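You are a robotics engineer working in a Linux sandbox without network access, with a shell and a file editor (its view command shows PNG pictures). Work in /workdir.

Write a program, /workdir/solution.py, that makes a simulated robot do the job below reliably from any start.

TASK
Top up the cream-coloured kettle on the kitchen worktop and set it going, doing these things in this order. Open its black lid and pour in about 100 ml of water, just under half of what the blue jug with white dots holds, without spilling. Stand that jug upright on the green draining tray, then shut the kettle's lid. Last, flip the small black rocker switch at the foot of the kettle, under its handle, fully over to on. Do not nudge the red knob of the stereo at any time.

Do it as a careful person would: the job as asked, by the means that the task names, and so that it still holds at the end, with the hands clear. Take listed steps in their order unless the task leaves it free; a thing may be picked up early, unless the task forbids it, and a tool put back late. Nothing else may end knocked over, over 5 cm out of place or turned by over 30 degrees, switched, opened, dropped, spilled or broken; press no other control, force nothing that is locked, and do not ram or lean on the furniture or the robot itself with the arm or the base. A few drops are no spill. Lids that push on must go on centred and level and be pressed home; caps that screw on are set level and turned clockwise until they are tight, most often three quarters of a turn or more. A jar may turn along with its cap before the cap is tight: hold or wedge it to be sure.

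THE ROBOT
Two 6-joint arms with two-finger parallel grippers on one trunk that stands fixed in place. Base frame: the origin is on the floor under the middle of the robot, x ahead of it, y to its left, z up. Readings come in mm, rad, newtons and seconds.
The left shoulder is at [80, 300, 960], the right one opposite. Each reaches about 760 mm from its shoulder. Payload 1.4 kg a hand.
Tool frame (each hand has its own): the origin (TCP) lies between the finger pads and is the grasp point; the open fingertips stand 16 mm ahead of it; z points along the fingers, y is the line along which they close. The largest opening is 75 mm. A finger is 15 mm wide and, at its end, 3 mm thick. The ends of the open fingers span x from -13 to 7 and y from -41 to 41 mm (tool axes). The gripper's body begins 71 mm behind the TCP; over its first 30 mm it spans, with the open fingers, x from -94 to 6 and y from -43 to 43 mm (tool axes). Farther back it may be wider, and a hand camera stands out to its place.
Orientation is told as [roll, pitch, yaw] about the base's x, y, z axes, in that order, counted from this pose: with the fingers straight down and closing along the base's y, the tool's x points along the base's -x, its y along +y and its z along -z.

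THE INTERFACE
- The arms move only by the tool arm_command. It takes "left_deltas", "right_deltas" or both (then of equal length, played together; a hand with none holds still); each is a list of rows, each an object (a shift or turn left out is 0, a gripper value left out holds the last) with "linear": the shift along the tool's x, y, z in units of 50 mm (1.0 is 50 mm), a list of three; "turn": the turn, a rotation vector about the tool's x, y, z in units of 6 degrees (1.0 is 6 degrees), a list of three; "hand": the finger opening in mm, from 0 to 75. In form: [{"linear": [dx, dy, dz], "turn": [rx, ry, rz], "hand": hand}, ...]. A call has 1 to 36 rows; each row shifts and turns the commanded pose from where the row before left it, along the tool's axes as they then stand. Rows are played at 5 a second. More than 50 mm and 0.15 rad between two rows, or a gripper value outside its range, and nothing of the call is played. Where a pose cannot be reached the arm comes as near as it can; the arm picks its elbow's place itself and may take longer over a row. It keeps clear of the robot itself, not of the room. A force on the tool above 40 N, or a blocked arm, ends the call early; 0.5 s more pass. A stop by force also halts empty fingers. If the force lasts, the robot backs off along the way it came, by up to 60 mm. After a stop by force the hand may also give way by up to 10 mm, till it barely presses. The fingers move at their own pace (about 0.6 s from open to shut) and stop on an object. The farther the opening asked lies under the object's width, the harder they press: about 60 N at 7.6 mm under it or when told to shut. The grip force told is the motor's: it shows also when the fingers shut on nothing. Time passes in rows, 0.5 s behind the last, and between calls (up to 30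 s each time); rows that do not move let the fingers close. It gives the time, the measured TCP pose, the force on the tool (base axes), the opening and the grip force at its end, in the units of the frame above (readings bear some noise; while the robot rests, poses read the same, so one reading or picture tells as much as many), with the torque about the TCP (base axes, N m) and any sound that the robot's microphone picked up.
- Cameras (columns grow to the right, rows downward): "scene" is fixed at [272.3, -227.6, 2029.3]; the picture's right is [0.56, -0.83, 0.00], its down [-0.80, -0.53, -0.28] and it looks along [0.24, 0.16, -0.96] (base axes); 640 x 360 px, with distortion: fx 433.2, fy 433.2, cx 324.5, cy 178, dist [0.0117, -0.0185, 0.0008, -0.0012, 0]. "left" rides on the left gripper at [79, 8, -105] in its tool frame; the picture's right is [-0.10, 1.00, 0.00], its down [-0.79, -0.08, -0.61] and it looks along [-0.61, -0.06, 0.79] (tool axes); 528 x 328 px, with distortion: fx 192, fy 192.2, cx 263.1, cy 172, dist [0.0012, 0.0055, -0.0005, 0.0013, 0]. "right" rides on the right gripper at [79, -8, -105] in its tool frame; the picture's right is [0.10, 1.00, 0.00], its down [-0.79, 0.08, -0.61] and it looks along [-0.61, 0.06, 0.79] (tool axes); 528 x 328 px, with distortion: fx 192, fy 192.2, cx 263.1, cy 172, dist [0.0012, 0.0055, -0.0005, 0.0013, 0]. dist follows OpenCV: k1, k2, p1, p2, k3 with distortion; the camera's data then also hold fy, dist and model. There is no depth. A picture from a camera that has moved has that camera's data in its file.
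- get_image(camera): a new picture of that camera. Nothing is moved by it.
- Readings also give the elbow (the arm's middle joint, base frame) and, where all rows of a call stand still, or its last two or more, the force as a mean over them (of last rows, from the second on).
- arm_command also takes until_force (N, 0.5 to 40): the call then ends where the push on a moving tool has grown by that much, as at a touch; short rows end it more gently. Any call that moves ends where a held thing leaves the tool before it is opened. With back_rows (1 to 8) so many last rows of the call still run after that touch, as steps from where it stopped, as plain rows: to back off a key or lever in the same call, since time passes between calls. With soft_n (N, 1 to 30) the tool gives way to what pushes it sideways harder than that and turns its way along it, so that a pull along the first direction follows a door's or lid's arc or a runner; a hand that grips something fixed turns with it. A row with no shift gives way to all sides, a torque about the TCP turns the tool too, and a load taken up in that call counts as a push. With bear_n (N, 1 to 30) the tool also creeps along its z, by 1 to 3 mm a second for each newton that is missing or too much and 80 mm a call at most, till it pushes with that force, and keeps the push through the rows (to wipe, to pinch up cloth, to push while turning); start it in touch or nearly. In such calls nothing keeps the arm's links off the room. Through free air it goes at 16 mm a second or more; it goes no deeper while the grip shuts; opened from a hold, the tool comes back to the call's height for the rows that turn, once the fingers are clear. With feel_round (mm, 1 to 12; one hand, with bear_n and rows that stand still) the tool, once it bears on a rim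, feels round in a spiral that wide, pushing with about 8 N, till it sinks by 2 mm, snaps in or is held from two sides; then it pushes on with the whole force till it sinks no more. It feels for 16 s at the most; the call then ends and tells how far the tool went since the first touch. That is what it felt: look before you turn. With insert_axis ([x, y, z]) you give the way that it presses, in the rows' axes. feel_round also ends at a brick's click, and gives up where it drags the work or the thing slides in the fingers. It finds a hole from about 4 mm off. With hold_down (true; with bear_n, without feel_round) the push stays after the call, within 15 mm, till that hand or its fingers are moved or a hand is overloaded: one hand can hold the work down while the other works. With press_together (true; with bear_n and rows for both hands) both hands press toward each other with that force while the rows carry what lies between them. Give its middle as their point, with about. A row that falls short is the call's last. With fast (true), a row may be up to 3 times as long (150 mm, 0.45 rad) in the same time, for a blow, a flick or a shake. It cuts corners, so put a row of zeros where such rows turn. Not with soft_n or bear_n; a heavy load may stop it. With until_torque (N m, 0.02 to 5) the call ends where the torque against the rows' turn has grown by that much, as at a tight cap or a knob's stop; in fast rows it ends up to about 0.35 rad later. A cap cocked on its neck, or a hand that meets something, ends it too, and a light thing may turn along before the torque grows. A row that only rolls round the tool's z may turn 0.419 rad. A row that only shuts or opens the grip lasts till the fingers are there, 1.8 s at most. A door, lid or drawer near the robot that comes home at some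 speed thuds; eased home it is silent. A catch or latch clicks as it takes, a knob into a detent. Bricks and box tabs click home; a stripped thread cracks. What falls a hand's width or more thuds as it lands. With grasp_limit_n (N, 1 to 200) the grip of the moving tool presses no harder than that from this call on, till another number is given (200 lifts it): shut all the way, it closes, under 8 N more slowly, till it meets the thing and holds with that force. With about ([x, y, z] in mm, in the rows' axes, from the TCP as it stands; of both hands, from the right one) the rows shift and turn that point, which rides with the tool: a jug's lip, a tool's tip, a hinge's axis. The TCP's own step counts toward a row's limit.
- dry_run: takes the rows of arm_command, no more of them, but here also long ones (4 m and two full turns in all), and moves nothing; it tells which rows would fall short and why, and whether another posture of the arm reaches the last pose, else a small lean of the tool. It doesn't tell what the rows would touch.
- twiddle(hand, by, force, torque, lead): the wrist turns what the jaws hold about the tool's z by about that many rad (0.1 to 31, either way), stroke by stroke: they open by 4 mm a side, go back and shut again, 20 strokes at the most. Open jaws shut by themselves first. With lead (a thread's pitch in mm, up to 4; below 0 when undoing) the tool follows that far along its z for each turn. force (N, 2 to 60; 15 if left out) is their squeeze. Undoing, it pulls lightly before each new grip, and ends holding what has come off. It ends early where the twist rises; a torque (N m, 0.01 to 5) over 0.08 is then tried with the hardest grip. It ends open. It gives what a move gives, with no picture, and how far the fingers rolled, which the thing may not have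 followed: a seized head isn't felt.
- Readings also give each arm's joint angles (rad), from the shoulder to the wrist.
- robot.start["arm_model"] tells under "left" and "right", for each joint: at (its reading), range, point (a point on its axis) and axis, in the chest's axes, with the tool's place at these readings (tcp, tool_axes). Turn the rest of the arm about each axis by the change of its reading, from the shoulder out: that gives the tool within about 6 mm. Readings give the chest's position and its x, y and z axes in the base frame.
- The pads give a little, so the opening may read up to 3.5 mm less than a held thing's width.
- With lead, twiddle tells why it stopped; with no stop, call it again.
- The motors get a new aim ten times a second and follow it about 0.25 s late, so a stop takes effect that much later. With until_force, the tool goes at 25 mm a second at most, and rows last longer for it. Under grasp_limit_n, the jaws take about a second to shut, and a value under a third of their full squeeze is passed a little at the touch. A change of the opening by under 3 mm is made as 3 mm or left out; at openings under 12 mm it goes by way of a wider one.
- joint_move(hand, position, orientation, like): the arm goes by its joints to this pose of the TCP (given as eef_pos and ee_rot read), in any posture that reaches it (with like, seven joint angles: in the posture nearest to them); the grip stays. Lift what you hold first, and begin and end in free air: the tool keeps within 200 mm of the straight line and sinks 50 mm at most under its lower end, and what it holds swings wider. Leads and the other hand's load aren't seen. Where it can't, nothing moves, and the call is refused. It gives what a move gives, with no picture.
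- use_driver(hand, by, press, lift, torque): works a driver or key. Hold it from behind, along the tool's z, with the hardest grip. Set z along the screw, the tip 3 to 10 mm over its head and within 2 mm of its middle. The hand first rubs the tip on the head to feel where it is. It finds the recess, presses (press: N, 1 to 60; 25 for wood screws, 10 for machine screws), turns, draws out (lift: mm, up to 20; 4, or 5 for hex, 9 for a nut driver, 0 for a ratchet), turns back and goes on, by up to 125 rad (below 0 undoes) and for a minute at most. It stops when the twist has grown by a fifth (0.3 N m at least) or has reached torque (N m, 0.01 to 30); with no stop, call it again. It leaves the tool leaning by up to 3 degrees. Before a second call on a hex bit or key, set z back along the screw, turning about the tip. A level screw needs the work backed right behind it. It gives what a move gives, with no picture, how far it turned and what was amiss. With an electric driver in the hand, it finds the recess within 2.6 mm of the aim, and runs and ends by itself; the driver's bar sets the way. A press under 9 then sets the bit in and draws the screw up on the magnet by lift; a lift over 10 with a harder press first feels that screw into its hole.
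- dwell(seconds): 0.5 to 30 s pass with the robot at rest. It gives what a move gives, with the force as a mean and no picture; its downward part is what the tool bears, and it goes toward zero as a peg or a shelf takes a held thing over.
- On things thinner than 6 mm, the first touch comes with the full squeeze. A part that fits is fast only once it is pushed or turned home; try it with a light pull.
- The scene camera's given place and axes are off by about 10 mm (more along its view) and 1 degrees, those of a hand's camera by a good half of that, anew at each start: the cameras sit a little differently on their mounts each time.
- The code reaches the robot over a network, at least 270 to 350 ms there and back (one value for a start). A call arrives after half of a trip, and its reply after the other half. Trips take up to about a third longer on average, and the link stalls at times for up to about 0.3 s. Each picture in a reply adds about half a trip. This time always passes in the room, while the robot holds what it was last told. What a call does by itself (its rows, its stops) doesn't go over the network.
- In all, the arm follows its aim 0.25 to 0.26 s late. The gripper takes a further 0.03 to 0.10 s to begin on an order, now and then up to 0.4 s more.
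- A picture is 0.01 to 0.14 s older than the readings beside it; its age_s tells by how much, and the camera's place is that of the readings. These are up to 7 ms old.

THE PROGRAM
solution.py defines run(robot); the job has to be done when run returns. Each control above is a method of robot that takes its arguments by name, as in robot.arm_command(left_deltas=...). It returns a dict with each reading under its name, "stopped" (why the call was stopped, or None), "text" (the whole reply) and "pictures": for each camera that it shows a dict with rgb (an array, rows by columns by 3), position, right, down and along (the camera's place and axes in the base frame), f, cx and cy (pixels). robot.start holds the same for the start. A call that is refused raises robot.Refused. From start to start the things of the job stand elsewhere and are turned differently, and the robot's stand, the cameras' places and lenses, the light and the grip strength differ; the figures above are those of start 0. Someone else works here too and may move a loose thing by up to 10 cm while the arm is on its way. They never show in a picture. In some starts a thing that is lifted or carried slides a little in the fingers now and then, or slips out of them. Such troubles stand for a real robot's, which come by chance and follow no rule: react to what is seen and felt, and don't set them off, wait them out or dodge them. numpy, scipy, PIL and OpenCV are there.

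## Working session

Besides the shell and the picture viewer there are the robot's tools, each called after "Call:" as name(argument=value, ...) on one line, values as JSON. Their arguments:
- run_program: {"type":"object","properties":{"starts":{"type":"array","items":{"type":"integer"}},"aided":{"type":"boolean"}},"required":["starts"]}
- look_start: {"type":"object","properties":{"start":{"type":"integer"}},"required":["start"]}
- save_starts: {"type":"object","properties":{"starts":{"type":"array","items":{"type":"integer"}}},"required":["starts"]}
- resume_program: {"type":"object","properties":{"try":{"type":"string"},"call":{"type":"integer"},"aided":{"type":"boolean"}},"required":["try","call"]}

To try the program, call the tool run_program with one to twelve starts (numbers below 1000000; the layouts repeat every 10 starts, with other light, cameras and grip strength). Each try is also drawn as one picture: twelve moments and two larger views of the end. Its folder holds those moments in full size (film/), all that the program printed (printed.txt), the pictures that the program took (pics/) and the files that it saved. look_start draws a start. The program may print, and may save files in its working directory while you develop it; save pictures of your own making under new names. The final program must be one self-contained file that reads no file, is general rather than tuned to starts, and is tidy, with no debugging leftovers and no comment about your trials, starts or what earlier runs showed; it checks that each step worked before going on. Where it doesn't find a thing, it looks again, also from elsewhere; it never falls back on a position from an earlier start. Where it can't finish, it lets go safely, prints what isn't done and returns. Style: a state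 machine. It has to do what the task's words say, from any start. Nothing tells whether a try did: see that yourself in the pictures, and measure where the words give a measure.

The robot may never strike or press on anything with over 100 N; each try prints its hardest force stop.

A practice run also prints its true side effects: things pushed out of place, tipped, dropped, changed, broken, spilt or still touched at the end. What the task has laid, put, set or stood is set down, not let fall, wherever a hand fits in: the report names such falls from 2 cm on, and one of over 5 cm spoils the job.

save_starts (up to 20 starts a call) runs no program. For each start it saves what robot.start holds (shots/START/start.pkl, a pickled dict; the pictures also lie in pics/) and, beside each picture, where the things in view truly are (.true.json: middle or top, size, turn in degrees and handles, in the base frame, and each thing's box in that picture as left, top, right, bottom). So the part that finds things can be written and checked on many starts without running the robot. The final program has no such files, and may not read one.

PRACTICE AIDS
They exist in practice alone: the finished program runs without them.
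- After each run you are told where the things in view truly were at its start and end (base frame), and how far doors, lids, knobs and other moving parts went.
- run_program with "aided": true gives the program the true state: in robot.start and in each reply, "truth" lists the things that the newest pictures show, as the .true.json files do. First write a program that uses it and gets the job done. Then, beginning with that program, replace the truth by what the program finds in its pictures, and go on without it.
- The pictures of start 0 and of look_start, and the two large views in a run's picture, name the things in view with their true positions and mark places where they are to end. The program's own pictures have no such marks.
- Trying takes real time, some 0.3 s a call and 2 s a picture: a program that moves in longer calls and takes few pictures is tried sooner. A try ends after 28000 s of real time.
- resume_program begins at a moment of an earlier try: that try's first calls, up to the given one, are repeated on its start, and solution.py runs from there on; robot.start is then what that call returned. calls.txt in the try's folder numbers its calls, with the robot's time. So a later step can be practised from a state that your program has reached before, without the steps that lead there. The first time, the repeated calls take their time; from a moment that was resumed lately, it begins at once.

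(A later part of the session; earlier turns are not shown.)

View /workdir/ends_035.png

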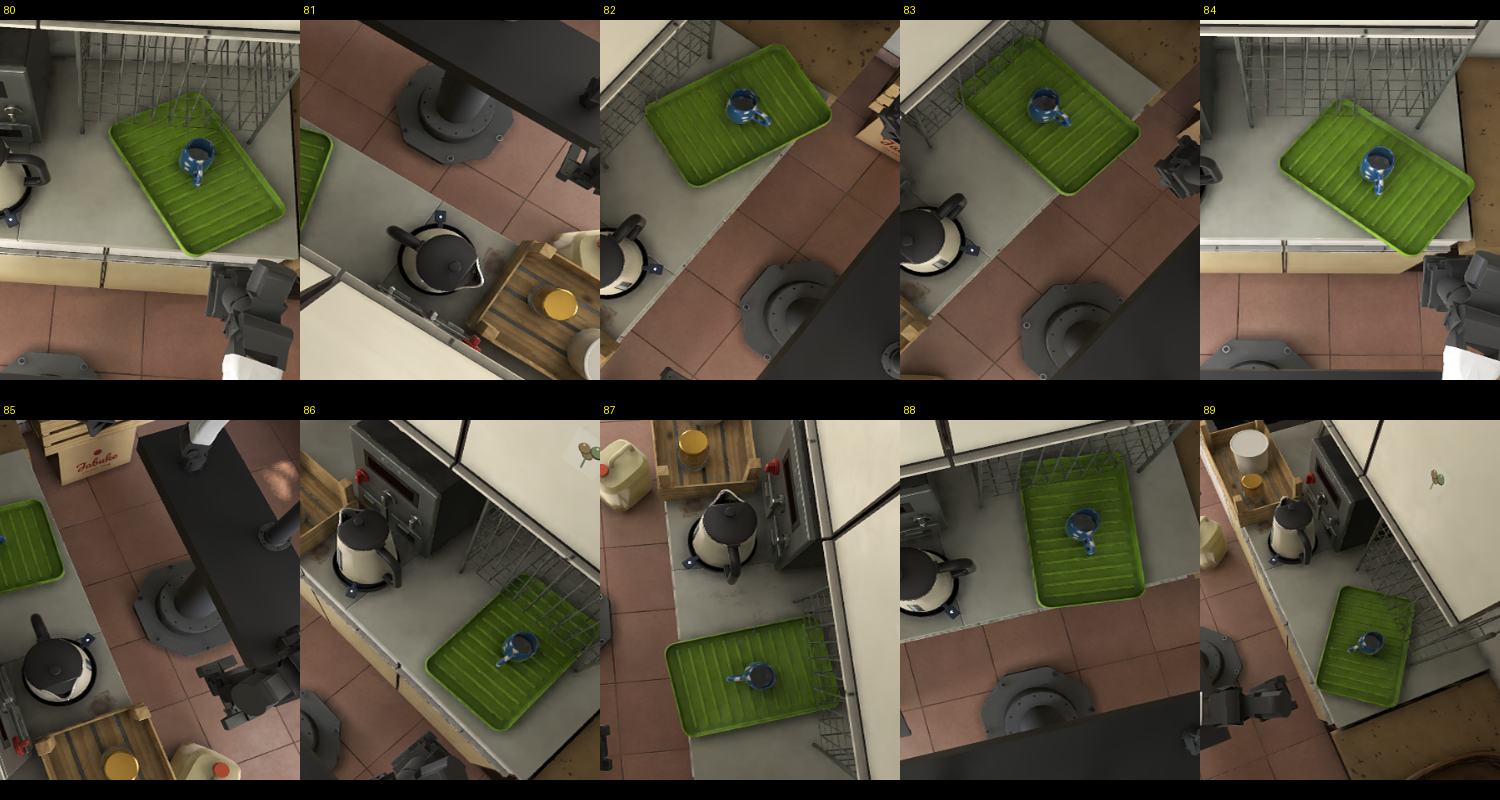

